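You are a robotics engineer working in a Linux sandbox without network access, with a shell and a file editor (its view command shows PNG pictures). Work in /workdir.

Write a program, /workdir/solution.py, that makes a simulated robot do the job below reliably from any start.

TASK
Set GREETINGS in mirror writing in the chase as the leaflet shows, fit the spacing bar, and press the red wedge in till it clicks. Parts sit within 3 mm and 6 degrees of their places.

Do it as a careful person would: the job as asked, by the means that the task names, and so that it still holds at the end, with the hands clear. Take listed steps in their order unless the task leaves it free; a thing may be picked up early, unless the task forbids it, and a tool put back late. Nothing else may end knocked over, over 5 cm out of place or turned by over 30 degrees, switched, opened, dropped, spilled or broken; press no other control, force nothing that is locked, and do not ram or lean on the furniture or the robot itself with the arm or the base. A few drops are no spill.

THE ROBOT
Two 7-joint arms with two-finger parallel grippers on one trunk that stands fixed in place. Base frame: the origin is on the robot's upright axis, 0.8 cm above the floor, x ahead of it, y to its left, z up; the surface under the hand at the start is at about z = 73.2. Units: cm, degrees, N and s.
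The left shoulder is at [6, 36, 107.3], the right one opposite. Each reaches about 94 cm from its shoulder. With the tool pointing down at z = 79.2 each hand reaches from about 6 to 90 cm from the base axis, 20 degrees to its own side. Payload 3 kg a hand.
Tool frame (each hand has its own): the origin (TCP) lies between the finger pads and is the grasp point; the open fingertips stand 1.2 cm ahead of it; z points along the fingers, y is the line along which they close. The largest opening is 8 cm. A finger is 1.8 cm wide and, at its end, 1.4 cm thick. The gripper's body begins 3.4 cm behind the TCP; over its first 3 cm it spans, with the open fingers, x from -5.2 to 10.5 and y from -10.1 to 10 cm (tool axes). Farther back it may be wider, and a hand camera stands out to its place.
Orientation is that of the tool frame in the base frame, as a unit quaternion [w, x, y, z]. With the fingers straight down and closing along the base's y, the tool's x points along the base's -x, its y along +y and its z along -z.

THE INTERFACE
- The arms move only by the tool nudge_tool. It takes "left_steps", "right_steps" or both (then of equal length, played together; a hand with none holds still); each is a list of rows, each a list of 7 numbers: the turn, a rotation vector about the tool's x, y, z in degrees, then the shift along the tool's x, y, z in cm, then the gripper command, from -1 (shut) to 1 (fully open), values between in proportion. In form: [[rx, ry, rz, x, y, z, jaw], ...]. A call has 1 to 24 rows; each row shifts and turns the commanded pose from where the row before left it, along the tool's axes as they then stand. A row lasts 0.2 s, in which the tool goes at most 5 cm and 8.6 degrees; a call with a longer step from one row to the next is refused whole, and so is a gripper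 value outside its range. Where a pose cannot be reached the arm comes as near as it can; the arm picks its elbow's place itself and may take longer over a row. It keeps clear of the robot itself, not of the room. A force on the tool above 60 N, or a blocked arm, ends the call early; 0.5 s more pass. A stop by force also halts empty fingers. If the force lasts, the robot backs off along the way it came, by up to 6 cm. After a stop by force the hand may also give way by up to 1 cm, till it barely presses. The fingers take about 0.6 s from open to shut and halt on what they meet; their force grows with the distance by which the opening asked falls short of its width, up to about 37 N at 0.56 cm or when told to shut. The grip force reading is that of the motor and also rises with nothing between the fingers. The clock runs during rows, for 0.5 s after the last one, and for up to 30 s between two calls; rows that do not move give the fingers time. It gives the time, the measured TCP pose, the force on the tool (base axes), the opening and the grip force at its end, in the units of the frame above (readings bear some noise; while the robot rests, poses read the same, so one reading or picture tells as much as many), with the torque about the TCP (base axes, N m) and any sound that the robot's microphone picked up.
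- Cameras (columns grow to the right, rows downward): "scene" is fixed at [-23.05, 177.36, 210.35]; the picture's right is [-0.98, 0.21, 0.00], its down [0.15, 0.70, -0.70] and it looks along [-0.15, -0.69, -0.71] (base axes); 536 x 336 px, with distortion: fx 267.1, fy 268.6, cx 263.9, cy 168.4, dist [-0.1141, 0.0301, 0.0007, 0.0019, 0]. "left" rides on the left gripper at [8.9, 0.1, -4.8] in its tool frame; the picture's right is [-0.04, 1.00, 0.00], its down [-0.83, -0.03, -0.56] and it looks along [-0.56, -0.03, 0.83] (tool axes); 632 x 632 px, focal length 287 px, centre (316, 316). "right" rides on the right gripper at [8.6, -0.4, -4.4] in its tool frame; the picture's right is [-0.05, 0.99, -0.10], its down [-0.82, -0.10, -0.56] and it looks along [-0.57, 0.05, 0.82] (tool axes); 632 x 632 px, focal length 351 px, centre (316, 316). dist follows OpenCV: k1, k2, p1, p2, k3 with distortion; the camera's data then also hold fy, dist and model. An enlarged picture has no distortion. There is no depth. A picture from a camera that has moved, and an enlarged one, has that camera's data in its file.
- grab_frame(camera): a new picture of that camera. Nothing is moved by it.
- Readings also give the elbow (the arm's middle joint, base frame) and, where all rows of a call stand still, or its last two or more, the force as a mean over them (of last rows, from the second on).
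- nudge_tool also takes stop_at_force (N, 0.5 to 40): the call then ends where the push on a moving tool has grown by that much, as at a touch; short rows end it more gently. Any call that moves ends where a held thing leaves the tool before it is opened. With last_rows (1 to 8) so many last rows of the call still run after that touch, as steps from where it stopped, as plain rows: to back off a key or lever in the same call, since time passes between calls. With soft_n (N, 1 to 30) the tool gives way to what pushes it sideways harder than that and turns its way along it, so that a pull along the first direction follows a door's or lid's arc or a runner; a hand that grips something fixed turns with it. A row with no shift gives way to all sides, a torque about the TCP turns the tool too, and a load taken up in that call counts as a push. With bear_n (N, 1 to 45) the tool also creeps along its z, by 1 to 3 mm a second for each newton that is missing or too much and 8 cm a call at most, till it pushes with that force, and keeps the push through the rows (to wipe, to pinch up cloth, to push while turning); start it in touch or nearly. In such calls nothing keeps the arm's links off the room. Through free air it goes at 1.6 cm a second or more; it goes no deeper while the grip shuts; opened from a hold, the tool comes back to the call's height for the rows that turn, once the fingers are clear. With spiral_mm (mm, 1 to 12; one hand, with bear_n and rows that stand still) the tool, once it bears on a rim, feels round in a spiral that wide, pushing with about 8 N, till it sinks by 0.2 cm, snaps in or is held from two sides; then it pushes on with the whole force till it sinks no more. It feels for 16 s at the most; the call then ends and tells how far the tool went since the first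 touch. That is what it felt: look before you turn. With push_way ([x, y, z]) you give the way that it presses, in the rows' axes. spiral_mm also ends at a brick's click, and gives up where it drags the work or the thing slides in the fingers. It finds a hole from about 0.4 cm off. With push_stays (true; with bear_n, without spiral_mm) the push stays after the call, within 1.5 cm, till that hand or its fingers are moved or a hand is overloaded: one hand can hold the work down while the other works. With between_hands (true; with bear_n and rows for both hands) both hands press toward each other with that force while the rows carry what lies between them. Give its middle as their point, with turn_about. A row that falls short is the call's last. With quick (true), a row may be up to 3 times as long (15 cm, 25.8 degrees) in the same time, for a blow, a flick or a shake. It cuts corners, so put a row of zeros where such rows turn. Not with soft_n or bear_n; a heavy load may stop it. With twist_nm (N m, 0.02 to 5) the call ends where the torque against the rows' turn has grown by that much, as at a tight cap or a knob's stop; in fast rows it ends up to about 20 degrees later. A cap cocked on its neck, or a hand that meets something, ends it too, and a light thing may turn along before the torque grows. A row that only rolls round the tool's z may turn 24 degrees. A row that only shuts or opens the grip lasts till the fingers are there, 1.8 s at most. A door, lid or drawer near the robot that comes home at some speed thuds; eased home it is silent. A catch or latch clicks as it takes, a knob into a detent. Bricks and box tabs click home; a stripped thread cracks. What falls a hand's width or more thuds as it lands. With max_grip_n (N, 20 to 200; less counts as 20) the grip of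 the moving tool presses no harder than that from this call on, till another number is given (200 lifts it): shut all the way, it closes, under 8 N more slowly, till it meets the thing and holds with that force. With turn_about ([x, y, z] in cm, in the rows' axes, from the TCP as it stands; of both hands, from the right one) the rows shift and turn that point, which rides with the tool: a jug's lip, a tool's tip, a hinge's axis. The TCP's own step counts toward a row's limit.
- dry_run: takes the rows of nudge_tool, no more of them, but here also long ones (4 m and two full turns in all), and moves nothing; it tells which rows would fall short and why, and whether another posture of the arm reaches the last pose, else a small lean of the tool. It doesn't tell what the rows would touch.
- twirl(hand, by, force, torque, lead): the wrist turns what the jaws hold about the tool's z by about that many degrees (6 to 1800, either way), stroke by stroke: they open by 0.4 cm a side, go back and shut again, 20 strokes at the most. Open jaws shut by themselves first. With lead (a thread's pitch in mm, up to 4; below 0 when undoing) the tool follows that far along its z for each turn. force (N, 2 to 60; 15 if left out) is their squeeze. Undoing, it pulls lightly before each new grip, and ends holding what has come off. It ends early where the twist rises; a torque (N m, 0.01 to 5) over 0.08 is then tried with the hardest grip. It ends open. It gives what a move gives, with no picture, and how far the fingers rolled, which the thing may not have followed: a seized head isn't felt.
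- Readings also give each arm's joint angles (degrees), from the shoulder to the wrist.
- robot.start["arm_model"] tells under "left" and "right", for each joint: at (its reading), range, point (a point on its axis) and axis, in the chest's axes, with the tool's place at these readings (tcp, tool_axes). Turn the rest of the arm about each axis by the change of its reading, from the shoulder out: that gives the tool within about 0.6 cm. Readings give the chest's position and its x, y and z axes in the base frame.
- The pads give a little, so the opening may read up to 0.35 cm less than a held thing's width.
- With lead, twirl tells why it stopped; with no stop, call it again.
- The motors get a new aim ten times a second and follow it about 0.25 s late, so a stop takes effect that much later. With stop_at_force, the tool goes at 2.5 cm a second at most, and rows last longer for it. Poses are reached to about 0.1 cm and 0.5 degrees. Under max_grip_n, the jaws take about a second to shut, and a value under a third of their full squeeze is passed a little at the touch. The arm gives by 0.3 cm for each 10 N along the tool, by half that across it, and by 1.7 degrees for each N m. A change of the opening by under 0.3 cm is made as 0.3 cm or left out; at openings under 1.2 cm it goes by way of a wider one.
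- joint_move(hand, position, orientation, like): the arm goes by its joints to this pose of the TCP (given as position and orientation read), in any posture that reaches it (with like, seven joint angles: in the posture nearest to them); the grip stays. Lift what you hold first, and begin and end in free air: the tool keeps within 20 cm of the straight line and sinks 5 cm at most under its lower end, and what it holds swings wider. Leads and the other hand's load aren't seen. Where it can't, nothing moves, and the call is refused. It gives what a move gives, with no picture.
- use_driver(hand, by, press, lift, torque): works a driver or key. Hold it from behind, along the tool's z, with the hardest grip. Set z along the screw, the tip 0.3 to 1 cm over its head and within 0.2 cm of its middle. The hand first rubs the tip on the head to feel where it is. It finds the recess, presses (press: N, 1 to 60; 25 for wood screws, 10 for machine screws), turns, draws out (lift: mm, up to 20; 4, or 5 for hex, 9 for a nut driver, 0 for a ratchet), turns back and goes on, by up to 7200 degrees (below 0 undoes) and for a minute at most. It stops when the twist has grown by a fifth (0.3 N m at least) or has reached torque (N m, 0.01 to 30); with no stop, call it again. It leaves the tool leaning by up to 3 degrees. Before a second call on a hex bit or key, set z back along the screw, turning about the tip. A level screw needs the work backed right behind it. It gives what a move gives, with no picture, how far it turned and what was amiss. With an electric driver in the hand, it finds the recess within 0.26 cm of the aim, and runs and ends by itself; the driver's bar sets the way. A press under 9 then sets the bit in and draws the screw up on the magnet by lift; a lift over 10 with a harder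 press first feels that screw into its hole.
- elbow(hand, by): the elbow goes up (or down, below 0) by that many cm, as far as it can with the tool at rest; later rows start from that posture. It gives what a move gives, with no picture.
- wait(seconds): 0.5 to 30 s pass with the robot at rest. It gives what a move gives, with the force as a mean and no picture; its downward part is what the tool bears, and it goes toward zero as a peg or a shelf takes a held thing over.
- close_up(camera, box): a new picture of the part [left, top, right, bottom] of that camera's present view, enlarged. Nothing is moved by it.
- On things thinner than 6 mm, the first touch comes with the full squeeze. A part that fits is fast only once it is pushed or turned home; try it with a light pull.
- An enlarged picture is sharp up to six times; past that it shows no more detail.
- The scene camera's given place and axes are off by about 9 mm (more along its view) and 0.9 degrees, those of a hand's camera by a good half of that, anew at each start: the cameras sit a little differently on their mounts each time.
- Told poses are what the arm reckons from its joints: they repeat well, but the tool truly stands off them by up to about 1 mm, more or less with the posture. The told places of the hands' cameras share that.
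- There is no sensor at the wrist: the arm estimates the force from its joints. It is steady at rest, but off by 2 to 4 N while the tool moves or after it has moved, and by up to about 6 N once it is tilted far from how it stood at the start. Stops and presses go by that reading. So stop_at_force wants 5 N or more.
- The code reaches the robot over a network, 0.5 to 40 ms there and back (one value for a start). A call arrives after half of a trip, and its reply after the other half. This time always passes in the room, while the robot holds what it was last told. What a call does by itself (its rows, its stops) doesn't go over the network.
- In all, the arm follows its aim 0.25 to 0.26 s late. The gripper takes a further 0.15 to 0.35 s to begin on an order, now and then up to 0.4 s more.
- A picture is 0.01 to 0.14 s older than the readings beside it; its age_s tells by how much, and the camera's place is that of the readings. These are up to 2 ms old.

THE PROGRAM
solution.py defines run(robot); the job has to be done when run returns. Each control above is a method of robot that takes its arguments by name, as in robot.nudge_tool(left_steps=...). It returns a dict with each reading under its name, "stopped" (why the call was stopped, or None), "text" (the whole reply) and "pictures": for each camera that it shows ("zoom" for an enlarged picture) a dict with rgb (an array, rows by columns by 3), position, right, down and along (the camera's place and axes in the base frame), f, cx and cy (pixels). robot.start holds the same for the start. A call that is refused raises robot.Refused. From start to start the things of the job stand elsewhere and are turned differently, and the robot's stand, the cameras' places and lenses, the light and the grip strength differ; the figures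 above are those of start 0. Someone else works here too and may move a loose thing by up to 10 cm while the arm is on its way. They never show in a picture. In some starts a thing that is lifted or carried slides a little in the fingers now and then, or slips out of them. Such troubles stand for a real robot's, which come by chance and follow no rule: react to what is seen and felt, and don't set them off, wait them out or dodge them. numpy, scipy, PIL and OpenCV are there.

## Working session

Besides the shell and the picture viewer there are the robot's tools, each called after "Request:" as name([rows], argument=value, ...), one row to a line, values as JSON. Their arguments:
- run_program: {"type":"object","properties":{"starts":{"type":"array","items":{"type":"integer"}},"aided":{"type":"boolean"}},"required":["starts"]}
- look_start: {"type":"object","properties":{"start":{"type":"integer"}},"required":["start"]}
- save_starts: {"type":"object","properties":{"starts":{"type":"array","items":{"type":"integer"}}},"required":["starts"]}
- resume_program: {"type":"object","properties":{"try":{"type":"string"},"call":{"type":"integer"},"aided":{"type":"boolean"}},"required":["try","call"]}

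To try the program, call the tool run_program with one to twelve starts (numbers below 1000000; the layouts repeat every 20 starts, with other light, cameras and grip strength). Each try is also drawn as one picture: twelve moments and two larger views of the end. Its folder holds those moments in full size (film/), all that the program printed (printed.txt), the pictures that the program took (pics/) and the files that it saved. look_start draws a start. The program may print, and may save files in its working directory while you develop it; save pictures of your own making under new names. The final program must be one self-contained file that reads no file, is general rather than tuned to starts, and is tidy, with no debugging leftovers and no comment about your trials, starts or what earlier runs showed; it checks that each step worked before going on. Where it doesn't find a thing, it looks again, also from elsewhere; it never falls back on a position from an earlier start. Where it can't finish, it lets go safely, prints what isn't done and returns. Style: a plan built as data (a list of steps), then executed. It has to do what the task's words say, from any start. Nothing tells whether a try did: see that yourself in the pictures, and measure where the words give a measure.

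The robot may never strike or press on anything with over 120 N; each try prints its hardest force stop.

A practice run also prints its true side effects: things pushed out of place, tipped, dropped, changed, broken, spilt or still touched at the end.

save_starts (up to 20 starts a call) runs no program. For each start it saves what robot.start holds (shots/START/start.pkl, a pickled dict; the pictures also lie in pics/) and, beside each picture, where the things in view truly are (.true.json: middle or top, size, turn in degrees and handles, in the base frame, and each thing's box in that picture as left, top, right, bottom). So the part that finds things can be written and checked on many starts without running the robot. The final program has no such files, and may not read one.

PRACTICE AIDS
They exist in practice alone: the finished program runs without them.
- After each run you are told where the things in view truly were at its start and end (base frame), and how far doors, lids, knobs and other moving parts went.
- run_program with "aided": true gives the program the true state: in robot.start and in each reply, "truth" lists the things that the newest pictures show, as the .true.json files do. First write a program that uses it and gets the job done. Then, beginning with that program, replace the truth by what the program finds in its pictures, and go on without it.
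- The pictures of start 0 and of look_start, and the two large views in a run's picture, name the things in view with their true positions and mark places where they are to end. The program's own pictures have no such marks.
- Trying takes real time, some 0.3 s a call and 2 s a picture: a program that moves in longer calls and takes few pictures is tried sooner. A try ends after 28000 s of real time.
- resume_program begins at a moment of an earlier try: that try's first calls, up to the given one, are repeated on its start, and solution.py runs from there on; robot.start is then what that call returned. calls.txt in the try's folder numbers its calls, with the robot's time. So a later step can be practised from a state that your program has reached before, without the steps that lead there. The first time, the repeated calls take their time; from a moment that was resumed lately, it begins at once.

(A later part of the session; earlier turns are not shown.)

```bash
cd /workdir && cat src/3_arm.py src/4_bench.py
```

```text
# ---------------------------------------------------------------- arms

DOWNWARD = turn(y=180)
FINGERTIP, PAD_MIDDLE, PAD_HALF, WIDEST = 1.22, 0.32, 0.9, 8.0


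class Trouble(Exception):
    """Something did not go as expected; the step looks again and has another go."""


def hand_pose(place, yaw, tilt=0.0):
    """Fingers down with the camera toward the robot at yaw 0; a tilt about the closing line raises the camera."""
    return shift(*place) @ turn(z=yaw) @ turn(y=tilt) @ DOWNWARD


def finger_boxes(tool, opening):
    inner = opening / 2
    return [Box.spanning(tool, (-wide, side * (inner + near), top), (wide, side * (inner + far), bottom))
            for side in (-1, 1) for wide, near, far, top, bottom in
            ((PAD_HALF, 0, 1.45, -0.6, FINGERTIP), (1.0, 0.6, 2.0, -1.4, -0.6), (1.1, 0.8, 2.6, -3.4, -1.4))]


PALM = Box.spanning(np.eye(4), (-2.5, -10.2, -11), (2.5, 10.2, -3.4))
FINGER_SKIN = np.vstack([box.skin(0.4) for box in finger_boxes(np.eye(4), 1e-3)])


class Arm:
    """One arm with its gripper and its hand camera."""

    def __init__(self, robot, side):
        self.robot, self.side = robot, side
        self.sign = 1 if side == "left" else -1
        self.reading = robot.start
        self.aim = self.pose
        self.trim = np.eye(4)
        self.opening = self.width
        self.heard_click = False
        self.load = None
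        self.parked = False
        self.mount = np.eye(4)
        self.lens = View(robot.start["pictures"][side], self.mount)
        self.camera = inverse(self.pose) @ self.lens.told
        eye = self.camera[:3, 3]
        body = [PALM, Box.spanning(np.eye(4), eye + [-1.8, -2.4, -4.5], eye + [2.2, 2.4, 0.9]),
                Box.spanning(np.eye(4), (-5.3, -2, -10), (0, 2, -4.5)),
                Box.spanning(np.eye(4), (-6.5, -6.5, -26), (6.5, 6.5, -11))]
        self.body_skin = np.vstack([box.skin(spacing) for box, spacing in zip(body, (2, 1, 1.5, 5))])
        model = robot.start["arm_model"][side]
        shoulder, elbow, wrist, flange = (np.array(model["point"][k]) for k in (0, 3, 4, 6))
        self.shoulder = np.array(robot.start["chest position"]) + shoulder @ np.array(robot.start["chest axes"])
        self.upper_arm, self.forearm = np.linalg.norm(elbow - shoulder), np.linalg.norm(wrist - elbow)
        self.hand_length = abs((model["tcp"] - wrist) @ model["axis"][6])
        self.wrist_offset = np.linalg.norm(np.cross(flange - wrist, model["axis"][6]))
        self.roll_range = np.sort(self.sign * np.array(model["range"][6]))

    @property
    def pose(self):
        w, x, y, z = self.reading[f"{self.side}_orientation"]
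        return frame(Rotation.from_quat([x, y, z, w]).as_matrix(), self.reading[f"{self.side}_position"])

    @property
    def width(self):
        return self.reading[f"{self.side}_gripper_width"]

    @property
    def force(self):
        return np.array(self.reading[f"{self.side}_ft_force"])

    @property
    def held(self):
        """The load, which is recorded in the tool's frame, in the base frame."""
        return replace(self.load, pose=self.pose @ self.load.pose)

    def holding(self, pose):
        """The tool's pose that puts the load at this pose."""
        return pose @ inverse(self.load.pose)

    def skin(self, opening):
        """Points all over the hand, in the tool's frame."""
        fingers = FINGER_SKIN + np.sign(FINGER_SKIN[:, 1:2]) * [0, opening / 2, 0]
        return np.vstack([fingers, self.body_skin])

    def posture(self, tool):
        """With the elbow up: the reach to spare, the wrist's bend, and its roll."""
        axis = tool[:3, 2]
        flange = tool[:3, 3] - self.hand_length * axis - self.shoulder
        forearm = unit(flange)
        for _ in range(3):
            outward = unit(forearm - axis * (forearm @ axis))
            wrist = flange - self.wrist_offset * outward
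            span = np.linalg.norm(wrist)
            cosine = (span ** 2 + self.forearm ** 2 - self.upper_arm ** 2) / (2 * span * self.forearm)
            slope = np.arcsin(wrist[2] / span) - np.arccos(min(cosine, 1)) - np.radians(12)
            forearm = np.append(unit(wrist[:2]) * np.cos(slope), np.sin(slope))
        bend = np.degrees(np.arccos(forearm @ axis)) * (1 if outward @ unit(flange) > -0.2 else -1)
        roll = np.degrees(np.arctan2(-outward @ tool[:3, 1], -outward @ tool[:3, 0]))
        return self.upper_arm + self.forearm - span, bend, wrapped(roll, self.roll_range.mean())

    def strain(self, tool):
        """Zero for an easy pose, growing toward the arm's limits, infinite beyond them."""
        spare, bend, roll = self.posture(tool)
        roll_left = min(roll - self.roll_range[0], self.roll_range[1] - roll)
        if spare < 0.35 or bend < 10 or roll_left < 7:
            return np.inf
        return max(0, 1 - spare / 2) + max(0, 1 - bend / 22) + max(0, 1 - roll_left / 30)

    def heading(self, tool):
        """The hand's yaw, counted the way round that the wrist can turn."""
        x, y, _ = tool[:3, 3] - self.shoulder
        yaw = np.degrees(np.arctan2(-tool[0, 1], tool[1, 1]))
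        return wrapped(yaw, np.degrees(np.arctan2(y, x)) + self.posture(tool)[2])

    def between(self, waypoints, pace):
        """Poses one row apart along straight lines through the waypoints."""
        poses = []
        for start, end in zip(waypoints, waypoints[1:]):
            spin = self.heading(end) - self.heading(start)
            if apart(start, end)[1] < 15:
                spin = wrapped(spin)
            lean = rotation_of(inverse(turn(z=spin) @ start) @ end)
            way = end[:3, 3] - start[:3, 3]
            count = int(max(np.linalg.norm(way) / pace, (abs(spin) + np.linalg.norm(lean)) / 8.2)) + 1
            for share in np.arange(1, count + 1) / count:
                axes = (turn(z=share * spin) @ start @ turn(*share * lean))[:3, :3]
                poses.append(frame(axes, start[:3, 3] + share * way))
        return poses

    def rows(self, poses):
        steps = [inverse(before) @ after for before, after in zip([self.aim, *poses], poses)]
        return [[float(value) for value in (*rotation_of(step), *step[:3, 3], 2 * self.opening / WIDEST - 1)]
                for step in steps]

    def reaches(self, waypoints):
        """Whether the robot itself finds this path in reach."""
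        poses = []
        for leg in zip([self.aim, *waypoints], waypoints):
            poses += self.between(leg, 100)[::-12][::-1]
        try:
            reply = self.robot.dry_run(**{f"{self.side}_steps": self.rows(poses)})
        except self.robot.Refused:
            return False
        return "would fall short" not in reply["text"]

    def move(self, *waypoints, pace=4.5, dwell=0, **options):
        """Goes through the waypoints and tells why the robot stopped on the way, if it did."""
        self.parked = False
        poses = self.between([self.aim, *waypoints], pace)
        poses += [waypoints[-1] if waypoints else self.aim] * dwell
        for first in range(0, len(poses), 24):
            batch = poses[first:first + 24]
            self.reading = self.robot.nudge_tool(**{f"{self.side}_steps": self.rows(batch)}, **options)
            self.aim = batch[-1]
            self.heard_click |= bool(re.search(r"heard:.*(click|snap)", self.reading["text"]))
            if self.reading["stopped"]:
                self.aim, self.trim = self.pose, np.eye(4)
                if "left the tool" in self.reading["stopped"] and self.load:
                    raise Trouble(f"the {self.load.kind} slipped out of the fingers")
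                return self.reading["stopped"]
        return None

    def go(self, *waypoints, **options):
        """A move through free air, which has to arrive."""
        stopped = self.move(*waypoints, **options)
        if stopped:
            raise Trouble(f"the {self.side} hand was stopped: {stopped}")
        if self.astray():
            self.move(dwell=3)
        if self.astray():
            self.aim = self.pose
            if self.move(waypoints[-1], dwell=1, stop_at_force=10) or self.astray():
                self.aim = self.pose
                raise Trouble(f"the {self.side} hand fell short of its pose")

    def astray(self):
        distance, angle = apart(self.aim, self.pose)
        return distance > 0.25 or angle > 1.2

    def settle(self, target):
        """Trims away the small error that the joints' friction leaves, and keeps that trim for the next short moves."""
        for _ in range(2):
            distance, angle = apart(target, self.pose)
            if distance < 0.04 and angle < 0.3:
                return
            if self.move(target @ inverse(self.pose) @ self.aim):
                raise Trouble(f"the {self.side} hand was stopped: {self.reading['stopped']}")
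            self.aim, self.trim = target, inverse(target) @ self.aim @ self.trim

    def drop_trim(self):
        self.aim, self.trim = self.aim @ self.trim, np.eye(4)

    def set_jaws(self, opening):
        self.opening = min(opening, WIDEST)
        self.move(dwell=4)

    def blockers(self):
        boxes = [*finger_boxes(self.pose, self.width), Box(self.pose @ PALM.pose, PALM.half)]
        return [box.grown(0.06) for box in boxes]

    def snap(self):
        picture = self.robot.grab_frame(camera=self.side)["pictures"][self.side]
        return View(picture, self.mount, self.blockers())

    def zoom(self, points):
        """An enlarged picture that takes in these points, as far as they are in view."""
        self.lens.pose = self.pose @ self.camera @ self.mount
        limit = np.array(self.lens.image.shape[1::-1])
        at = np.clip(self.lens.pixels(points), 0, limit)
        side = int(np.clip(np.ptp(at, axis=0).max(), limit.min() / 6, limit.min()))
        left, top = np.clip((at.min(0) + at.max(0) - side) / 2, 0, limit - side).astype(int).tolist()
        if side > 0.85 * limit.min():
            return self.snap()
        reply = self.robot.close_up(camera=self.side, box=[left, top, left + side, top + side])
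        return View(reply["pictures"]["zoom"], self.mount, self.blockers())


# ---------------------------------------------------------------- what lies where, and getting about

NOMINAL_TABLE = 73.7
CRUISE = 3.8


def ring(centre, radius):
    angles = np.radians(np.arange(0, 360, 30))
    return centre + radius * np.column_stack([np.cos(angles), np.sin(angles), 0 * angles])


class Bench:
    """Keeps track of the things on the table, and moves the hands among them."""

    def __init__(self, robot):
        self.arms = [Arm(robot, "right"), Arm(robot, "left")]
        self.table = NOMINAL_TABLE
        self.scale = 1.0
        self.chase = None
        self.leaflet = None
        self.loose = []
        self.seated = {}
        self.on_trays = []
        self.lost = []
        self.overviews = []

    def in_chase(self):
        """The seated parts, which are recorded in the chase's frame, in the base frame."""
        return [replace(part, pose=self.chase.pose @ part.pose) for part in self.seated.values()]

    def obstacles(self, but=()):
        parts = [*self.loose, *self.in_chase(), *filter(None, [self.chase])]
        return [part.box for part in parts if part not in but] + [*filter(None, [self.leaflet])]

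    def clearance(self, points, obstacles):
        """How near the points come to the table or an obstacle, up to 1 cm."""
        least = min(1.0, points[:, 2].min() - self.table - TRAY_FLOOR)
        low = points[points[:, 2] < self.table + 6]
        for box in obstacles:
            near = points if box is self.leaflet else low
            least = box.distance(near).min(initial=least)
        return least

    def route(self, arm, start, goal, opening, load=None):
        """Waypoints from start to goal, over the parts and clear of the leaflet, or None."""
        skin = arm.skin(opening)
        if load:
            skin = np.vstack([skin, load.box.skin(1.5)])
        leave, arrive = (raised(pose, max(0, self.table + CRUISE - apply(pose, skin)[:, 2].min()))
                         for pose in (start, goal))
        for back in (0, 6, 12, 20):
            detour = [shift(x=-np.clip(pose[0, 3] - 45, 0, back)) @ pose for pose in (leave, arrive)] if back else []
            waypoints = [leave, *detour, arrive]
            if self.leaflet is None:
                return [*waypoints, goal]
            gaps = [self.leaflet.distance(apply(pose, skin)).min() for pose in [leave, *arm.between(waypoints, 3)]]
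            if min(gaps) > min(gaps[0], gaps[-1], 1.5) - 0.2:
                return [*waypoints, goal]
        return None

    def make_way(self, arm):
        for other in self.arms:
            if other is not arm:
                self.park(other)

    def travel(self, arm, goal, opening=None):
        self.make_way(arm)
        self.cross(arm, goal, opening)

    def cross(self, arm, goal, opening=None):
        arm.drop_trim()
        waypoints = self.route(arm, arm.aim, goal, max(arm.width, opening or 0), arm.load)
        if waypoints is None:
            raise Trouble("the leaflet is in the way")
        if opening is not None:
            if apart(arm.aim, waypoints[0])[0] > 0.1:
                arm.go(waypoints[0], pace=2)
            arm.opening = opening
        arm.go(*waypoints, pace=2.5 if arm.load else 4.5, dwell=1)

    def park(self, arm):
        if not arm.parked:
            self.cross(arm, hand_pose((44, 44 * arm.sign, self.table + 24), -20 * arm.sign))
            arm.parked = True

    def viewpoint(self, arm, target, distance, swing=0, tilt=10):
        """A free pose from which the camera sees the target as steeply as can be, with its rank, or None."""
        x, y, _ = target - arm.shoulder
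        yaw = np.degrees(np.arctan2(y, x)) + swing
        obstacles = self.obstacles()
        options = itertools.product((0, 8, 16, 24, 32), (22, 30), (1.0, 0.6, 0.3))
        for rank, (lower, ahead, share) in enumerate(sorted(options, key=lambda o: o[0] + o[1] - 30 * o[2])):
            sight = np.array([-np.sin(np.radians(ahead)), 0, np.cos(np.radians(ahead))])
            pose = (hand_pose(target, yaw - swing * (1 - share), tilt - lower)
                    @ shift(*-(arm.camera[:3, 3] + distance * sight)))
            if arm.strain(pose) < 0.6 and self.clearance(apply(pose, arm.skin(WIDEST)) - 3 * UP, obstacles) >= 1:
                return rank, pose
        return None

    def face(self, target, distance):
        """Brings the better placed hand's camera over the target and returns that arm, or None."""
        options = [(found[0], np.linalg.norm(target - arm.shoulder), arm, found[1])
                   for arm in self.arms if (found := self.viewpoint(arm, target, distance))]
        if not options:
            return None
        *_, arm, pose = min(options, key=lambda option: option[:2])
        self.travel(arm, pose, WIDEST)
        return arm

    def top_height(self, kind):
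        return self.table + SHAPES[kind].size[2] * self.scale + (0 if kind == "chase" else TRAY_FLOOR)

    def spot(self, view, kinds, centre, radius):
        return recognise(view, kinds, np.array([*centre[:2], self.top_height(kinds[0])]), radius, self.scale)

    def sized(self, sighting):
        """The set's parts share the chase's scale, so from close by their apparent size tells their height."""
        part = sighting.part
        if part.kind in SPARES:
            return part
        if np.linalg.norm(part.place - sighting.view.eye) < 20:
            return sighting.at_scale(self.scale)
        return replace(part, scale=self.scale)

    def scan(self, arm, centre, radius):
        """Looks around centre and brings the record of the loose parts there up to date."""
        view = arm.zoom(ring(centre, radius))
        seen = [self.sized(sighting) for kinds in (LETTERS, ("wedge",))
                for sighting in self.spot(view, kinds, centre, radius + 1)]
        bars = [fit_about([view], old, 0.45, 0.15) for old in self.loose
                if old.kind == "bar" and np.linalg.norm(old.place - centre) < 3]
        seen += [sighting.part for sighting in bars if sighting.sure]
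        fixed = [part.box for part in self.in_chase()] + [*filter(None, [self.leaflet])]
        seen = [part for part in seen if all(box.distance(part.place - 0.5 * UP) > 0 for box in fixed)]
        fresh = []
        for part in seen:
            known = next((old for old in self.loose if old.kind == part.kind and old not in fresh
                          and np.linalg.norm(old.place - part.place) < 1.5), part)
            if part.kind in REVERSIBLE and apart(known.pose, part.pose)[1] > 90:
                part.pose = part.pose @ turn(z=180)
            known.pose, known.scale = levelled(part.pose), part.scale
            fresh.append(known)
        unseen = [old for old in self.loose if old not in fresh
                  and all(part.box.distance(old.place - UP) > 0 for part in fresh)
                  and np.linalg.norm(old.place - centre) > 1
                  and (np.linalg.norm((old.outline - centre)[:, :2], axis=1).max() > radius or old.kind == "bar"
                       or not view.sees(old.outline).all())]
        self.lost += [old for old in self.loose if old not in fresh + unseen]
        self.loose = fresh + unseen
        return fresh

    def scan_for_bar(self, arm, centre):
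        views, start = [arm.snap()], arm.aim
        for aside in (-8, 8):
            if arm.strain(shift(-7, aside) @ start) < 1:
                self.travel(arm, shift(-7, aside) @ start)
                views.append(arm.snap())
        bar = find_bar(views, np.array([*centre[:2], self.top_height("bar") - TRAY_FLOOR / 2]), 22, self.scale)
        if bar and len(views) > 1:
            self.loose.append(bar)

    def missing(self, wanted):
        kinds = [part.kind for part in self.loose]
        return {kind for kind in wanted if kinds.count(kind) < wanted.count(kind)}

    def sweep(self):
        """Places to look at all over the table, nearest the chase's ends first."""
        offsets = sorted(itertools.product((0, 12, -18), (-28, 30, 0, 16, -14, 46, -42), (0,)),
                         key=lambda offset: abs(offset[0]) + abs(abs(offset[1]) - 29))
        return [(self.chase.place + offset, 17) for offset in offsets]

    def search(self, wanted):
        """Looks where these kinds of part were lost, and then all over the table, until it has found them."""
        likely = [(part.place, 13) for part in self.lost if part.kind in self.missing(wanted)][-1:]
        letters = [part.place for part in self.loose if part.kind in LETTERS]
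        if letters and self.missing(wanted) & set(LETTERS):
            likely.append((np.median(letters, 0), 17))
        for centre, radius in likely + self.sweep():
            missing = self.missing(wanted)
            arm = missing and self.face(centre, 27 if "bar" in missing else 1.6 * radius)
            if arm and missing != {"bar"}:
                self.scan(arm, centre, radius)
            if arm and "bar" in missing and sum(np.linalg.norm(part.place - centre) < 14 for part in self.loose) < 5:
                self.scan_for_bar(arm, centre)
        if self.missing(wanted):
            raise Trouble(f"not to be found: {', '.join(sorted(self.missing(wanted)))}")

    def survey(self):
        """Finds the chase and the leaflet from high above."""
        views, sightings = [], []
        for x, y, tilt in ((52, 20, -12), (48, 32, 0), (60, 16, -5)):
            for arm in self.arms:
                self.cross(arm, hand_pose((x, y * arm.sign, self.table + 28), 0, tilt), WIDEST)
            for arm in self.arms:
                views.append(arm.snap())
                sightings += self.spot(views[-1], ("chase",), (70, y * arm.sign), 42)
            if sightings:
                self.chase = max(sightings, key=lambda sighting: sighting.merit).part
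                self.leaflet = find_leaflet(views, self.chase, self.table)
            if self.leaflet:
                break
        if not self.chase:
            raise Trouble("the chase is nowhere to be seen")
        self.overviews = views

    def calibrate(self, arm, kinds, centre, radius):
        """Works out how the hand's camera really sits from views all round some parts, and returns those parts."""
        tracks = []
        for swing, tilt, distance in ((-55, 15, 21), (0, -12, 27), (0, 25, 19), (55, 0, 25), (100, 20, 21)):
            found = self.viewpoint(arm, centre, distance, -arm.sign * swing, tilt)
            if not found:
                continue
            self.travel(arm, found[1], WIDEST)
            for sighting in self.spot(arm.zoom(ring(centre, radius)), kinds, centre, radius + 2):
                part = sighting.part
                track = next((track for track in tracks if track[0].part.kind == part.kind
                              and np.less(apart(track[0].part.pose, part.pose), (2.5, 5)).all()), None)
                if track:
                    track.append(sighting)
                else:
                    tracks.append([sighting])
        tracks = [track for track in tracks if len(track) >= 4]
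        if not tracks:
            raise Trouble(f"too few views to calibrate the {arm.side} camera")
        mount, parts, miss = adjust(tracks)
        if miss > 0.03:
            raise Trouble(f"the {arm.side} camera's views disagree")
        arm.mount = mount
        return parts

    def nearest_first(self, place):
        return sorted(self.arms, key=lambda arm: np.linalg.norm(place - arm.shoulder))

    def calibrate_cameras(self):
        """One camera is calibrated on the letters, the other on the chase, which gives the table's height too."""
        for centre, radius in self.sweep():
            arm = self.face(centre, 1.6 * radius)
            letters = self.spot(arm.zoom(ring(centre, radius)), LETTERS, centre, radius) if arm else []
            if len(letters) >= 4:
                break
        else:
            raise Trouble("the letters are nowhere to be seen")
        middle = np.median([letter.part.place for letter in letters], 0)
        near, far = self.nearest_first(middle)
        self.loose = self.calibrate(near, LETTERS, middle, 11)
        self.relocate_chase()
        self.chase = self.calibrate(far, ("chase",), self.chase.place, 16)[0]
        self.scale = self.chase.scale
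        self.table = self.chase.place[2] - self.chase.size[2]
        for view, arm in zip(self.overviews, itertools.cycle(self.arms)):
            view.pose = view.told @ arm.mount
        self.leaflet = find_leaflet(self.overviews, self.chase, self.table) or self.leaflet

    def relocate_chase(self):
        """Finds the chase again, wherever it may have been pushed."""
        for offset, distance in (((0, 0, 0), 30), ((-8, 10, 0), 36), ((-8, -10, 0), 36)):
            arm = self.face(self.chase.place + offset, distance)
            found = arm and self.spot(arm.snap(), ("chase",), self.chase.place, 32)
            if found:
                self.chase.pose = levelled(found[0].part.pose)
                return
        raise Trouble("the chase is no longer to be seen")
```

```bash
cd /workdir && cat src/5_grasps.py src/7_plan.py
```

```text
# ---------------------------------------------------------------- choosing grips

HOVER, FINGER_ROOM = 4.5, 0.28


@dataclass
class Transfer:
    """One carry: the arm, its tool's pose in the part's frame, and where the part goes."""
    arm: Arm
    grip: np.ndarray
    goal: np.ndarray
    cost: float
    final: bool


def grips(part, final):
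    """Tool poses in the part's frame with their cost. A final grip is one that can put the part in the chase:
    it takes the part's front and back, high up and away from the neighbour, so that the fingers stay clear."""
    if part.kind == "bar":
        stances = [(quarter, offset) for quarter in (0, 180) for offset in (0, 2.5, 5.0)]
    elif final:
        overhang = np.clip(PAD_HALF + 0.2 - part.size[0] / 2, 0, 0.35)
        stances = [(0, overhang), (180, -overhang)]
    else:
        stances = [(quarter, offset) for quarter in (90, 270) for offset in (0, -0.4, 0.4, -0.8, 0.8)]
        stances += [(quarter, side * part.size[0] / 5) for quarter in (0, 180) for side in (0, -1, 1)]
    if not final:
        depth = 1.3
    elif part.kind in LETTERS:
        depth = part.size[2] - POCKET_DEPTH * part.scale - 0.3
    else:
        depth = 0.75
    for (quarter, offset), tilt in itertools.product(stances, (0, -6, 6, -12, 12, -17, 18, 24, 30, 36)):
        if final and abs(tilt) > 18:
            continue
        sine, cosine = np.sin(np.radians(abs(tilt))), np.cos(np.radians(tilt))
        middle = PAD_HALF * (cosine + sine * (1 if final else 0.4)) - depth
        grip = turn(z=quarter) @ hand_pose((-offset, 0, middle), 0, tilt) @ shift(z=-PAD_MIDDLE)
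        yield grip, abs(tilt) / (4 if final else 15) + abs(offset) / 2


def span(part, grip):
    """The part's width between the fingers."""
    return abs(grip[:3, 1]) @ part.size


class Planner:
    """Chooses the arm and the grip for a part, by way of a free spot on the table where no one grip will do."""

    def __init__(self, bench):
        self.bench = bench

    def room(self, arm, part, grip, obstacles, margin=FINGER_ROOM):
        skin = apply(part.pose @ grip, arm.skin(span(part, grip) + 2 * margin))
        return self.bench.clearance(skin, obstacles)

    def effort(self, arm, part, grip, obstacles):
        """The cost of having the hand in this grip on the part, infinite where it cannot be there."""
        tool = part.pose @ grip
        strain = max(arm.strain(tool), arm.strain(raised(tool, HOVER)))
        if strain == np.inf:
            return strain
        room = self.room(arm, part, grip, obstacles)
        return strain + 6 * max(0, 0.3 - room) if room > 0.05 else np.inf

    def opening(self, arm, part, grip):
        """As wide an opening as the neighbours allow."""
        obstacles = self.bench.obstacles(but=[part])
        margin = next((margin for margin in (0.7, 0.55, 0.4)
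                       if self.room(arm, part, grip, obstacles, margin) > 0.25), FINGER_ROOM)
        return span(part, grip) + 2 * margin

    def insertions(self, part, goal):
        obstacles = self.bench.obstacles(but=[part])
        released = replace(part, pose=self.let_go(part, goal))
        ways = [Transfer(arm, grip, goal, cost + self.effort(arm, released, grip, obstacles), True)
                for arm in self.bench.arms for grip, cost in grips(part, True)]
        if part.kind in REVERSIBLE:
            ways += [replace(way, grip=turn(z=180) @ way.grip, goal=goal @ turn(z=180)) for way in ways]
        return [way for way in ways if way.cost < np.inf]

    @staticmethod
    def let_go(part, goal):
        """About where the part is when the fingers open: the bar and the wedge are too low to be carried home."""
        return raised(goal, {"bar": 1.45, "wedge": 1.1}.get(part.kind, 0))

    def pickups(self, part, but=()):
        obstacles = self.bench.obstacles(but=[part, *but])
        ways = [Transfer(arm, grip, None, cost + self.effort(arm, part, grip, obstacles), False)
                for arm in self.bench.arms for grip, cost in grips(part, False)]
        return sorted((way for way in ways if way.cost < np.inf), key=lambda way: way.cost)

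    def free_spots(self, part):
        """Places on the bare table in front of the chase and the trays, handiest first."""
        bench = self.bench
        x, y = np.meshgrid(np.arange(42, bench.chase.place[0] - 6, 2.0), np.arange(-26, 27, 2.0))
        spots = np.column_stack([x.ravel(), y.ravel(), np.full(x.size, bench.table + part.size[2])])
        reach = part.size[:2].max() / 2
        free = bench.chase.box.distance(spots) > reach + 4
        free &= apply(inverse(bench.chase.pose), spots)[:, 1] < 0
        for box in bench.on_trays:
            free &= box.distance(spots) > reach + 8
        for other in bench.loose:
            if other is not part:
                free &= other.box.distance(spots) > reach + 3.5
        cost = abs(spots[:, 1] - bench.chase.place[1] / 3) / 2 + abs(spots[:, 0] - 60)
        chosen = []
        for spot in spots[free][np.argsort(cost[free])]:
            if all(np.linalg.norm(spot - other) > 7 for other in chosen):
                chosen.append(spot)
        return chosen[:5]

    def stopovers(self, part, insertions):
        """Carries to a free spot, turned so that one of the insertions, if any are given, can follow."""
        pickups = self.pickups(part)
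        obstacles = self.bench.obstacles(but=[part])
        insertions = sorted(insertions, key=lambda way: way.cost)[:4]
        ways = []
        for (rank, spot), yaw in itertools.product(enumerate(self.free_spots(part)), range(0, 360, 15)):
            rest = replace(part, pose=shift(*spot) @ turn(z=yaw))
            onward = min((way.cost + self.carry(way.arm, way.grip, rest.pose, way.goal) for way in insertions),
                         default=0)
            if onward < np.inf:
                ways += [replace(way, goal=rest.pose, cost=3 + rank / 3 + onward + way.cost
                                 + self.carry(way.arm, way.grip, rest.pose, part.pose)) for way in pickups[:12]]
        ways = sorted((way for way in ways if way.cost < np.inf), key=lambda way: way.cost)[:40]
        return [way for way in ways if self.effort(way.arm, replace(part, pose=way.goal), way.grip, obstacles) < np.inf]

    def resting_place(self, arm):
        """The handiest free spot for what the arm holds, as it holds it."""
        part, grip = arm.held, inverse(arm.load.pose)
        poses = [shift(*spot) @ turn(z=yaw) for spot in self.free_spots(part) for yaw in range(0, 360, 15)]
        costs = [self.carry(arm, grip, pose, part.pose) + apart(pose, part.pose)[0] / 20 for pose in poses]
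        if min(costs, default=np.inf) == np.inf:
            raise Trouble(f"there is no free spot for the {part.kind}")
        return poses[np.argmin(costs)]

    def presser(self, wedge):
        """The arm and the pose in which its shut fingertips lie on the wedge, clear of the letter beside it."""
        obstacles = self.bench.obstacles()
        options = [(arm, wedge.pose @ hand_pose((-0.35, 0, 0), quarter, tilt) @ shift(z=-FINGERTIP), abs(tilt))
                   for arm in self.bench.arms for quarter in (0, 180) for tilt in (0, -5, 5, -10, 10, -16, 16)]
        costs = [max(arm.strain(tool), arm.strain(raised(tool, HOVER))) + tilt / 4 + arm.parked / 2
                 if self.bench.clearance(apply(raised(tool, 1), arm.skin(0)), obstacles) > 0 else np.inf
                 for arm, tool, tilt in options]
        if min(costs) == np.inf:
            raise Trouble("neither arm gets at the wedge")
        return options[np.argmin(costs)][:2]

    @staticmethod
    def carry(arm, grip, here, there):
        """The cost of holding the part here, and of the turn that takes it there."""
        strain = max(arm.strain(here @ grip), arm.strain(raised(here @ grip, HOVER)))
        return strain + abs(arm.heading(here @ grip) - arm.heading(there @ grip)) / 180 if strain < np.inf else strain

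    def choose(self, part, goal=None):
        """The next carry on the part's way to its goal in the chase, or just out of the way; None if there is none."""
        insertions = self.insertions(part, goal) if goal is not None else []
        if goal is not None and not insertions:
            raise Trouble("neither arm gets at that place in the chase")
        obstacles = self.bench.obstacles(but=[part])
        ways = [replace(way, cost=way.cost + self.effort(way.arm, part, way.grip, obstacles)
                        + self.carry(way.arm, way.grip, part.pose, way.goal)) for way in insertions]
        for way in sorted(ways + self.stopovers(part, insertions), key=lambda way: way.cost)[:25]:
            if way.cost < np.inf and self.confirmed(part, way):
                return way
        return None

    def confirmed(self, part, way):
        """Has the robot check the whole path of a carry."""
        arm, opening = way.arm, span(part, way.grip) + 1.4
        pick, put = part.pose @ way.grip, way.goal @ way.grip
        out = self.bench.route(arm, arm.aim, pick, opening)
        over = self.bench.route(arm, pick, put, opening, replace(part, pose=inverse(way.grip)))
        if out is None or over is None:
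            return False
        self.bench.make_way(arm)
        return arm.reaches(out + over)

    def blocker(self, part):
        """A neighbour that can be lifted and whose going frees the part; one of the word's letters if possible."""
        near = [other for other in self.bench.loose if other is not part and other.box.distance(part.place) < 5]
        near.sort(key=lambda other: (other.kind in SPARES, other.box.distance(part.place)))
        movable = [other for other in near if self.pickups(other)]
        freeing = [other for other in movable if self.pickups(part, but=[other])]
        return next(iter(freeing or (movable if self.pickups(part, but=near) else [])), None)


# ---------------------------------------------------------------- the plan

@dataclass(frozen=True)
class Step:
    purpose: str
    action: object
    slot: int = None
    tries: int = 3


PLAN = [
    Step("find the chase and the leaflet", Typesetter.survey),
    Step("calibrate the hand cameras", Typesetter.calibrate),
    Step("find all the parts", Typesetter.take_stock),
    *(Step(f"set letter {slot + 1}, {letter}", Typesetter.set_letter, slot, 8) for slot, letter in enumerate(WORD)),
    Step("fit the spacing bar", Typesetter.fit_bar, BAR, 8),
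    Step("put the red wedge in its gap", Typesetter.insert_wedge, WEDGE, 8),
    Step("press the wedge in till it clicks", Typesetter.press_wedge),
    Step("put back any spare letter that was moved", Typesetter.return_spares),
    Step("check that every part sits in its place", Typesetter.proofread),
    Step("take the hands clear", Typesetter.clear_hands),
]


def carry_out(step, typesetter):
    if step.slot is None:
        step.action(typesetter)
    elif step.slot not in typesetter.bench.seated:
        step.action(typesetter, step.slot)


def execute(plan, typesetter, setback):
    """Works through the plan, going back to the first empty slot after a setback. Returns the steps left undone."""
    failures = dict.fromkeys(plan, 0)
    number, upset = 0, False
    while number < len(plan) and failures[plan[number]] < plan[number].tries:
        try:
            if upset:
                typesetter.recover()
                empty = [index for index, step in enumerate(plan) if step.slot not in (None, *typesetter.bench.seated)]
                number, upset = min([number, *empty]), False
            carry_out(plan[number], typesetter)
            number += 1
        except setback as trouble:
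            print(f"While trying to {plan[number].purpose}: {trouble}.")
            failures[plan[number]] += 1
            upset = True
    return plan[number:]


def run(robot):
    typesetter, setback = Typesetter(robot), (Trouble, robot.Refused)
    undone = execute(PLAN, typesetter, setback)
    if not undone:
        print("Done: the type is set, the bar is in and the wedge has clicked.")
        return
    for measure in (typesetter.free_hands, typesetter.give_up):
        try:
            measure()
        except setback as trouble:
            print(f"While letting go: {trouble}.")
    print("Not done: " + "; ".join(step.purpose for step in undone) + ".")
```

```bash
cd /workdir && cat src/6_skills.py; grep -n "SEAT\|TROUBLE\|==" runs/016_start11/log.txt | tail -60
```

```text
# ---------------------------------------------------------------- the work

BAR, WEDGE = len(WORD), len(WORD) + 1
KINDS = (*WORD, "bar", "wedge")
HARDEST_PRESS = 50.0


def seat_of(slot):
    """Where a part's top belongs in the chase's frame, at nominal size: letters from the right along the front."""
    width, depth, height = SHAPES[KINDS[slot]].size
    front, top = -POCKET_WIDTH / 2, height - POCKET_DEPTH
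    if slot == BAR:
        return np.array([0, (front + BLOCK_DEPTH + POCKET_WIDTH / 2) / 2, top])
    if slot == WEDGE:
        return np.array([(width - POCKET_LENGTH) / 2 + 0.06, front + BLOCK_DEPTH / 2 + 0.02, top])
    taken = sum(SHAPES[letter].size[0] + LETTER_GAP for letter in WORD[:slot + 1])
    return np.array([POCKET_LENGTH / 2 - taken + width / 2, front + depth / 2, top])


class Typesetter:
    """The steps of the job. Each one checks its own result and raises Trouble where that is not right."""

    def __init__(self, robot):
        self.bench = Bench(robot)
        self.planner = Planner(self.bench)
        self.borrowed = []

    def seat_pose(self, slot):
        return self.bench.chase.pose @ shift(*seat_of(slot) * self.bench.scale)

    # -- looking

    def survey(self):
        self.bench.survey()

    def calibrate(self):
        self.bench.calibrate_cameras()

    def take_stock(self):
        self.bench.search(KINDS)
        self.bench.on_trays = [part.box for part in self.bench.loose]

    def check_chase(self, arm, others=()):
        """Measures the chase from where the hand is."""
        bench, view = self.bench, arm.snap()
        boxes = [part.box.grown(0.15) for part in (*bench.in_chase(), *others)]
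        sighting = best_of(fit([view], bench.chase, reach, lift=0.3, lean=0.2, blockers=boxes) for reach in (0.3, 1.5))
        if sighting.match < 0.7 or sighting.visible < 0.15:
            raise Trouble("the chase is not where it was")
        bench.chase.pose = levelled(sighting.part.pose)

    def check_load(self, arm):
        """Measures how the part sits in the fingers, since it may have slid."""
        held = arm.held
        if not self.still_held(arm):
            raise Trouble(f"the {held.kind} is no longer in the fingers")
        view = arm.zoom(held.box.grown(0.6).skin(1))
        boxes = [part.box.grown(0.1) for part in self.bench.in_chase()]
        slides = sorted(itertools.product((0, -0.4, 0.4), (0, 0.3, 0.6), (0, -8, 8, -16, 16, -28, 28)),
                        key=lambda slide: np.linalg.norm(np.divide(slide, (1, 1.5, 20))))
        sightings = []
        for along, down, swing in slides:
            slid = arm.pose @ shift(along, 0, down + 1) @ turn(y=swing) @ shift(z=-1) @ arm.load.pose
            sightings.append(fit([view], replace(held, pose=slid), 0.2, slide=0.5, lift=0.5, lean=10, blockers=boxes))
            if sightings[-1].match > 0.88:
                break
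        if not best_of(sightings).sure:
            raise Trouble(f"cannot make out the {held.kind} in the fingers")
        arm.load = replace(held, pose=inverse(arm.pose) @ best_of(sightings).part.pose)

    @staticmethod
    def still_held(arm):
        return abs(arm.width - span(arm.load, inverse(arm.load.pose))) < 0.6

    def check_seat(self, view, slot, tolerance):
        """Records the slot as filled if the view shows its part standing level within the tolerance of its seat."""
        bench = self.bench
        bench.seated.pop(slot, None)
        ideal = Part(KINDS[slot], self.seat_pose(slot), bench.scale, close=True)
        boxes = [other.box.grown(-0.1) for other in (bench.chase, *bench.in_chase())]
        sighting = fit_about([view], ideal, 0.3, 0.1, blockers=boxes)
        distance, angle = apart(ideal.pose, sighting.part.pose)
        if sighting.match > 0.7 and distance < tolerance and angle < 6:
            bench.seated[slot] = replace(sighting.part, pose=inverse(bench.chase.pose) @ sighting.part.pose)
        else:
            bench.lost.append(ideal)

    def inspect(self, arm, slot, tolerance=0.45):
        """Checks from where the hand is that a part has ended up in its seat."""
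        part = Part(KINDS[slot], self.seat_pose(slot), self.bench.scale)
        self.bench.seated[slot] = replace(part, pose=inverse(self.bench.chase.pose) @ part.pose)
        self.check_chase(arm)
        self.check_seat(arm.zoom(part.box.grown(1.5).skin(2)), slot, tolerance)
        if slot not in self.bench.seated:
            raise Trouble(f"the {part.kind} does not sit in its place")

    def review(self, tolerance):
        """Looks at the chase from above and strikes from the record whatever is not in its seat."""
        bench = self.bench
        arm = bench.face(bench.chase.place, 22)
        if not arm:
            raise Trouble("neither camera gets over the chase")
        self.check_chase(arm)
        view = arm.zoom(ring(bench.chase.place, 12))
        for slot in list(bench.seated):
            self.check_seat(view, slot, tolerance)

    # -- carrying

    def pick(self, part, way):
        """Looks at the part from close by and lifts it; False if it has moved and the grip must be chosen anew."""
        bench, arm, grip = self.bench, way.arm, way.grip
        expected = part.pose
        bench.travel(arm, raised(part.pose @ grip, HOVER), WIDEST if part.kind == "bar" else span(part, grip) + 2)
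        if part not in bench.scan(arm, part.place, 13 if part.kind == "bar" else 7):
            return False
        distance, angle = apart(expected, part.pose)
        if distance > 1 or angle > 8 or self.planner.effort(arm, part, grip, bench.obstacles(but=[part])) == np.inf:
            return False
        tool = part.pose @ grip
        arm.opening = self.planner.opening(arm, part, grip)
        arm.go(raised(tool, 1.8), pace=1.5, dwell=1)
        arm.settle(raised(tool, 1.8))
        if arm.move(tool, pace=0.5, stop_at_force=7) or arm.pose[2, 3] > tool[2, 3] + 0.2:
            raise Trouble(f"the fingers met something beside the {part.kind}")
        arm.set_jaws(0)
        if abs(arm.width - span(part, grip) + 0.1) > 0.35:
            arm.set_jaws(max(arm.width, span(part, grip)) + 2 * FINGER_ROOM)
            raise Trouble(f"the fingers did not shut on the {part.kind}")
        bench.loose.remove(part)
        held = inverse(arm.pose) @ part.pose
        arm.load = replace(part, pose=shift(y=-held[1, 3]) @ held, close=True)
        arm.go(raised(tool, 1.0), pace=0.6)
        return True

    @staticmethod
    def release(arm):
        part = replace(arm.load, pose=levelled(arm.held.pose), close=False)
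        arm.load = None
        arm.set_jaws(arm.width + 0.9)
        arm.go(raised(arm.aim, HOVER), pace=1.5, dwell=1)
        return part

    def set_down(self, arm, goal):
        """Stands the held part on the table or a tray, by touch."""
        self.bench.travel(arm, arm.holding(raised(goal, CRUISE)))
        self.check_load(arm)
        arm.go(arm.holding(raised(goal, CRUISE)))
        arm.move(arm.holding(raised(goal, 0.6)), pace=0.5, stop_at_force=7)
        arm.move(arm.holding(raised(goal, -0.4)), pace=0.2, stop_at_force=5)
        if arm.held.place[2] > goal[2, 3] + 1.2:
            arm.go(arm.holding(raised(goal, CRUISE + 2)))
            self.bench.scan(arm, goal[:3, 3], 7)
            raise Trouble(f"something lies where the {arm.load.kind} was to stand")
        self.bench.loose.append(self.release(arm))

    def fetch(self, slot):
        """Gets the slot's part into a grip that can seat it, and returns the arm that holds it."""
        bench, planner, kind = self.bench, self.planner, KINDS[slot]
        for _ in range(10):
            bench.search([kind])
            choices = [part for part in bench.loose if part.kind == kind]
            options = [(way, part) for part in choices if (way := planner.choose(part, self.seat_pose(slot)))]
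            if not options:
                blockers = filter(None, map(planner.blocker, choices))
                options = [(way, part) for part in blockers if (way := planner.choose(part))]
            if not options:
                raise Trouble(f"neither hand can get a grip on the {kind}")
            way, part = min(options, key=lambda option: (not option[0].final, option[0].cost))
            if not self.pick(part, way):
                continue
            if way.final:
                way.arm.load.pose = way.arm.load.pose @ inverse(way.goal) @ self.seat_pose(slot)
                return way.arm
            if part.kind in SPARES:
                self.borrowed.append((part.kind, replace(way, goal=part.pose)))
            self.set_down(way.arm, way.goal)
        raise Trouble(f"the {kind} could not be fetched")

    def lower_in(self, slot, offset, descent):
        """Fetches the slot's part, measures it and the chase at an offset over the seat, and lowers it under guard
        along the tool poses that descent gives. Returns the arm."""
        arm = self.fetch(slot)
        self.bench.travel(arm, arm.holding(self.seat_pose(slot) @ shift(*offset, CRUISE - 0.6)))
        for _ in range(2):
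            self.check_chase(arm, [arm.held])
            self.check_load(arm)
            path = descent(arm, self.seat_pose(slot))
            if arm.strain(path[-1]) == np.inf and not arm.reaches(path):
                raise Trouble(f"the {KINDS[slot]} has turned too far in the fingers")
            above = arm.holding(self.seat_pose(slot) @ shift(*offset, 2.8))
            arm.go(above, pace=1, dwell=1)
            arm.settle(above)
            if not arm.move(*path, pace=0.35, stop_at_force=8):
                return arm
            arm.go(raised(arm.aim, 1), raised(above, 0.5), pace=1, dwell=1)
        raise Trouble(f"the {KINDS[slot]} meets something on its way into the chase")

    def lowest(self, arm, pose, over):
        """The tool's pose with its load at this pose, but at the height where the fingertips just clear another slot."""
        tool = arm.holding(pose)
        return raised(tool, 0.12 - apply(inverse(self.seat_pose(over)) @ tool, arm.skin(arm.width))[:, 2].min())

    # -- setting

    def set_letter(self, slot):
        """The letter goes down where there is room, and is slid up to the front wall and its neighbour."""
        def descent(arm, seat):
            return [arm.holding(seat @ shift(-0.8, 0.4, 0.22))]

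        arm = self.lower_in(slot, (-0.8, 0.4), descent)
        front, snug, home = (arm.holding(self.seat_pose(slot) @ shift(*offset))
                             for offset in ((-0.3, -0.03, 0.2), (0.08, -0.03, 0.15), (0, -0.02, -0.03)))
        arm.move(front, snug, pace=0.2, dwell=1, stop_at_force=8)
        arm.move(home, pace=0.2, stop_at_force=8)
        self.release(arm)
        self.inspect(arm, slot)

    def fit_bar(self, slot):
        """The bar's near end is dipped into the chase behind the letters and slid up to the wall; then it drops in."""
        def dipped(arm, seat, along, back):
            way = np.sign(arm.load.pose[0, 0])
            return self.lowest(arm, seat @ shift(way * along, back) @ turn(y=5 * way), 0)

        def descent(arm, seat):
            behind, against = dipped(arm, seat, -1, 0.3), dipped(arm, seat, -1, -0.03)
            return [raised(behind, 1.1), raised(against, 0.8), against]

        arm = self.lower_in(slot, (0, 0.4), descent)
        arm.move(dipped(arm, self.seat_pose(slot), 0.7, -0.03), pace=0.12, stop_at_force=5)
        self.release(arm)
        self.inspect(arm, slot)

    def insert_wedge(self, slot):
        def descent(arm, seat):
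            return [arm.holding(seat @ shift(-0.25, -0.1, 1.5)), arm.holding(seat @ shift(z=1.2)),
                    self.lowest(arm, seat, BAR)]

        arm = self.lower_in(slot, (-0.3, -0.1), descent)
        for each in self.bench.arms:
            each.heard_click = False
        self.release(arm)
        self.inspect(arm, slot, 0.8)

    def press_wedge(self):
        """Presses with shut fingers, a few newtons more each time, until the click is heard."""
        bench = self.bench
        wedge = Part("wedge", self.seat_pose(WEDGE), bench.scale)
        arm, tool = self.planner.presser(wedge)
        bench.travel(arm, raised(tool, HOVER), 0)
        self.check_chase(arm)
        tool = self.seat_pose(WEDGE) @ inverse(wedge.pose) @ tool
        arm.go(raised(tool, 1.5), pace=1.5, dwell=1)
        arm.settle(raised(tool, 1.5))
        unloaded = arm.force
        arm.move(raised(tool, -0.3), pace=0.25, stop_at_force=6)
        for _ in range(22):
            clicked = any(each.heard_click for each in bench.arms)
            if arm.move(raised(arm.aim, -0.2), dwell=1) or clicked or (arm.force - unloaded)[2] > HARDEST_PRESS:
                break
        arm.go(raised(tool, HOVER), pace=1, dwell=1)
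        if not any(each.heard_click for each in bench.arms):
            raise Trouble("the wedge did not click")

    def return_spares(self):
        """Puts back any spare letter that had to be moved to get at another."""
        while self.borrowed:
            kind, way = self.borrowed[-1]
            self.bench.search([kind])
            if not self.pick(next(part for part in self.bench.loose if part.kind == kind), way):
                raise Trouble(f"the spare {kind} is not where it was left")
            self.set_down(way.arm, way.goal)
            self.borrowed.pop()

    def proofread(self):
        self.review(0.3)
        astray = [kind for slot, kind in enumerate(KINDS) if slot not in self.bench.seated]
        if astray:
            raise Trouble(f"out of place: {', '.join(astray)}")

    def clear_hands(self):
        for arm in self.bench.arms:
            self.bench.park(arm)

    # -- after a setback

    def free_hands(self):
        """Lifts the hands off the work, and stands what they still hold on the table."""
        for arm in self.bench.arms:
            if arm.load and not self.still_held(arm):
                self.bench.lost.append(self.release(arm))
            if not arm.parked:
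                arm.go(raised(arm.aim, max(0, self.bench.table + 8 - arm.aim[2, 3])), pace=1.5, dwell=1)
            if arm.load:
                self.set_down(arm, self.planner.resting_place(arm))

    def recover(self):
        self.free_hands()
        if self.bench.on_trays:
            self.bench.relocate_chase()
            self.review(0.45)

    def give_up(self):
        """Lowers anything still held until it rests on something, lets go, and takes the hands clear."""
        for arm in self.bench.arms:
            if arm.load:
                arm.move(raised(arm.aim, self.bench.table + 1.5 - arm.aim[2, 3]), pace=0.4, stop_at_force=5)
                self.release(arm)
        self.clear_hands()


209:487s #367  SEAT S 0.45 [ 0.05 -0.01] -0.3 m0.85 v0.65 
211:487s #367  SEAT bar 0.45 [ 0.02 -0.05] 0.1 m0.93 v1.00 
212:487s #367  SEAT wedge 0.45 [-0.05  0.  ] -0.1 m0.88 v0.87 
213:487s #367 == set letter 4, E
214:487s #367 TROUBLE neither arm gets at that place in the chase
216:492s #373  SEAT G 0.45 [-0.01 -0.02] 0.1 m0.85 v0.67 
217:492s #373  SEAT R 0.45 [ 0.01 -0.03] 0.0 m0.84 v0.69 
218:492s #373  SEAT E 0.45 [-0.02 -0.03] -0.0 m0.72 v0.68 
219:492s #373  SEAT I 0.45 [ 0.07 -0.03] -0.7 m0.74 v0.59 
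220:492s #373  SEAT N 0.45 [ 0.09 -0.03] 0.1 m0.83 v0.70 
221:492s #373  SEAT G 0.45 [ 0.11 -0.01] -0.0 m0.81 v0.67 
222:492s #373  SEAT S 0.45 [ 0.04 -0.01] -0.3 m0.85 v0.65 
224:492s #373  SEAT bar 0.45 [ 0.   -0.05] 0.1 m0.92 v1.00 
225:492s #373  SEAT wedge 0.45 [-0.06  0.01] -0.1 m0.87 v0.87 
226:492s #373 == set letter 4, E
227:492s #373 TROUBLE neither arm gets at that place in the chase
229:498s #379  SEAT G 0.45 [-0. -0.] 0.2 m0.86 v0.67 
230:498s #379  SEAT R 0.45 [ 0.02 -0.02] 0.1 m0.85 v0.69 
231:498s #379  SEAT E 0.45 [-0.01 -0.02] 0.0 m0.73 v0.68 
232:498s #379  SEAT I 0.45 [ 0.08 -0.02] -0.6 m0.78 v0.59 
233:498s #379  SEAT N 0.45 [ 0.1  -0.02] 0.2 m0.81 v0.70 
234:498s #379  SEAT G 0.45 [ 0.12 -0.  ] -0.2 m0.81 v0.67 
235:498s #379  SEAT S 0.45 [0.05 0.  ] -0.1 m0.84 v0.65 
237:498s #379  SEAT bar 0.45 [ 0.01 -0.04] 0.1 m0.92 v1.00 
238:498s #379  SEAT wedge 0.45 [-0.05  0.02] -0.1 m0.89 v0.87 
239:498s #379 == set letter 4, E
240:498s #379 TROUBLE neither arm gets at that place in the chase
242:503s #385  SEAT G 0.45 [-0.   -0.01] 0.1 m0.85 v0.67 
243:503s #385  SEAT R 0.45 [ 0.02 -0.03] 0.0 m0.85 v0.69 
244:503s #385  SEAT E 0.45 [-0.01 -0.03] -0.1 m0.71 v0.68 
245:503s #385  SEAT I 0.45 [ 0.08 -0.03] -0.4 m0.79 v0.59 
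246:503s #385  SEAT N 0.45 [ 0.1  -0.03] 0.2 m0.83 v0.70 
247:503s #385  SEAT G 0.45 [ 0.12 -0.01] -0.2 m0.82 v0.67 
248:503s #385  SEAT S 0.45 [ 0.05 -0.01] -0.3 m0.83 v0.65 
250:503s #385  SEAT bar 0.45 [ 0.01 -0.05] 0.1 m0.92 v1.00 
251:503s #385  SEAT wedge 0.45 [-0.05  0.01] -0.1 m0.89 v0.87 
252:503s #385 == set letter 4, E
253:503s #385 TROUBLE neither arm gets at that place in the chase
255:508s #391  SEAT G 0.45 [ 0. -0.] 0.1 m0.85 v0.67 
256:508s #391  SEAT R 0.45 [ 0.03 -0.02] 0.0 m0.85 v0.69 
257:508s #391  SEAT E 0.45 [-0.01 -0.02] -0.0 m0.74 v0.68 
258:508s #391  SEAT I 0.45 [ 0.08 -0.02] -0.2 m0.81 v0.59 
259:508s #391  SEAT N 0.45 [ 0.09 -0.02] 0.2 m0.82 v0.70 
260:508s #391  SEAT G 0.45 [ 0.11 -0.  ] -0.2 m0.78 v0.67 
261:508s #391  SEAT S 0.45 [0.04 0.  ] -0.2 m0.86 v0.65 
263:508s #391  SEAT bar 0.45 [ 0.01 -0.04] 0.1 m0.93 v1.00 
264:508s #391  SEAT wedge 0.45 [-0.06  0.02] -0.2 m0.89 v0.87 
265:508s #391 == set letter 4, E
266:508s #391 TROUBLE neither arm gets at that place in the chase
268:514s #397  SEAT G 0.45 [ 0.   -0.02] 0.0 m0.85 v0.67 
269:514s #397  SEAT R 0.45 [ 0.02 -0.03] 0.1 m0.82 v0.69 
270:514s #397  SEAT E 0.45 [-0.01 -0.03] 0.0 m0.71 v0.68 
271:514s #397  SEAT I 0.45 [ 0.08 -0.03] -0.1 m0.82 v0.59 
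272:514s #397  SEAT N 0.45 [ 0.1  -0.03] 0.1 m0.82 v0.70 
273:514s #397  SEAT G 0.45 [ 0.11 -0.01] -0.1 m0.80 v0.67 
274:514s #397  SEAT S 0.45 [ 0.04 -0.01] -0.2 m0.83 v0.65 
276:514s #397  SEAT bar 0.45 [ 0.01 -0.05] 0.1 m0.92 v1.00 
277:514s #397  SEAT wedge 0.45 [-0.05  0.01] -0.2 m0.88 v0.87 
278:514s #397 == set letter 4, E
279:514s #397 TROUBLE neither arm gets at that place in the chase
```

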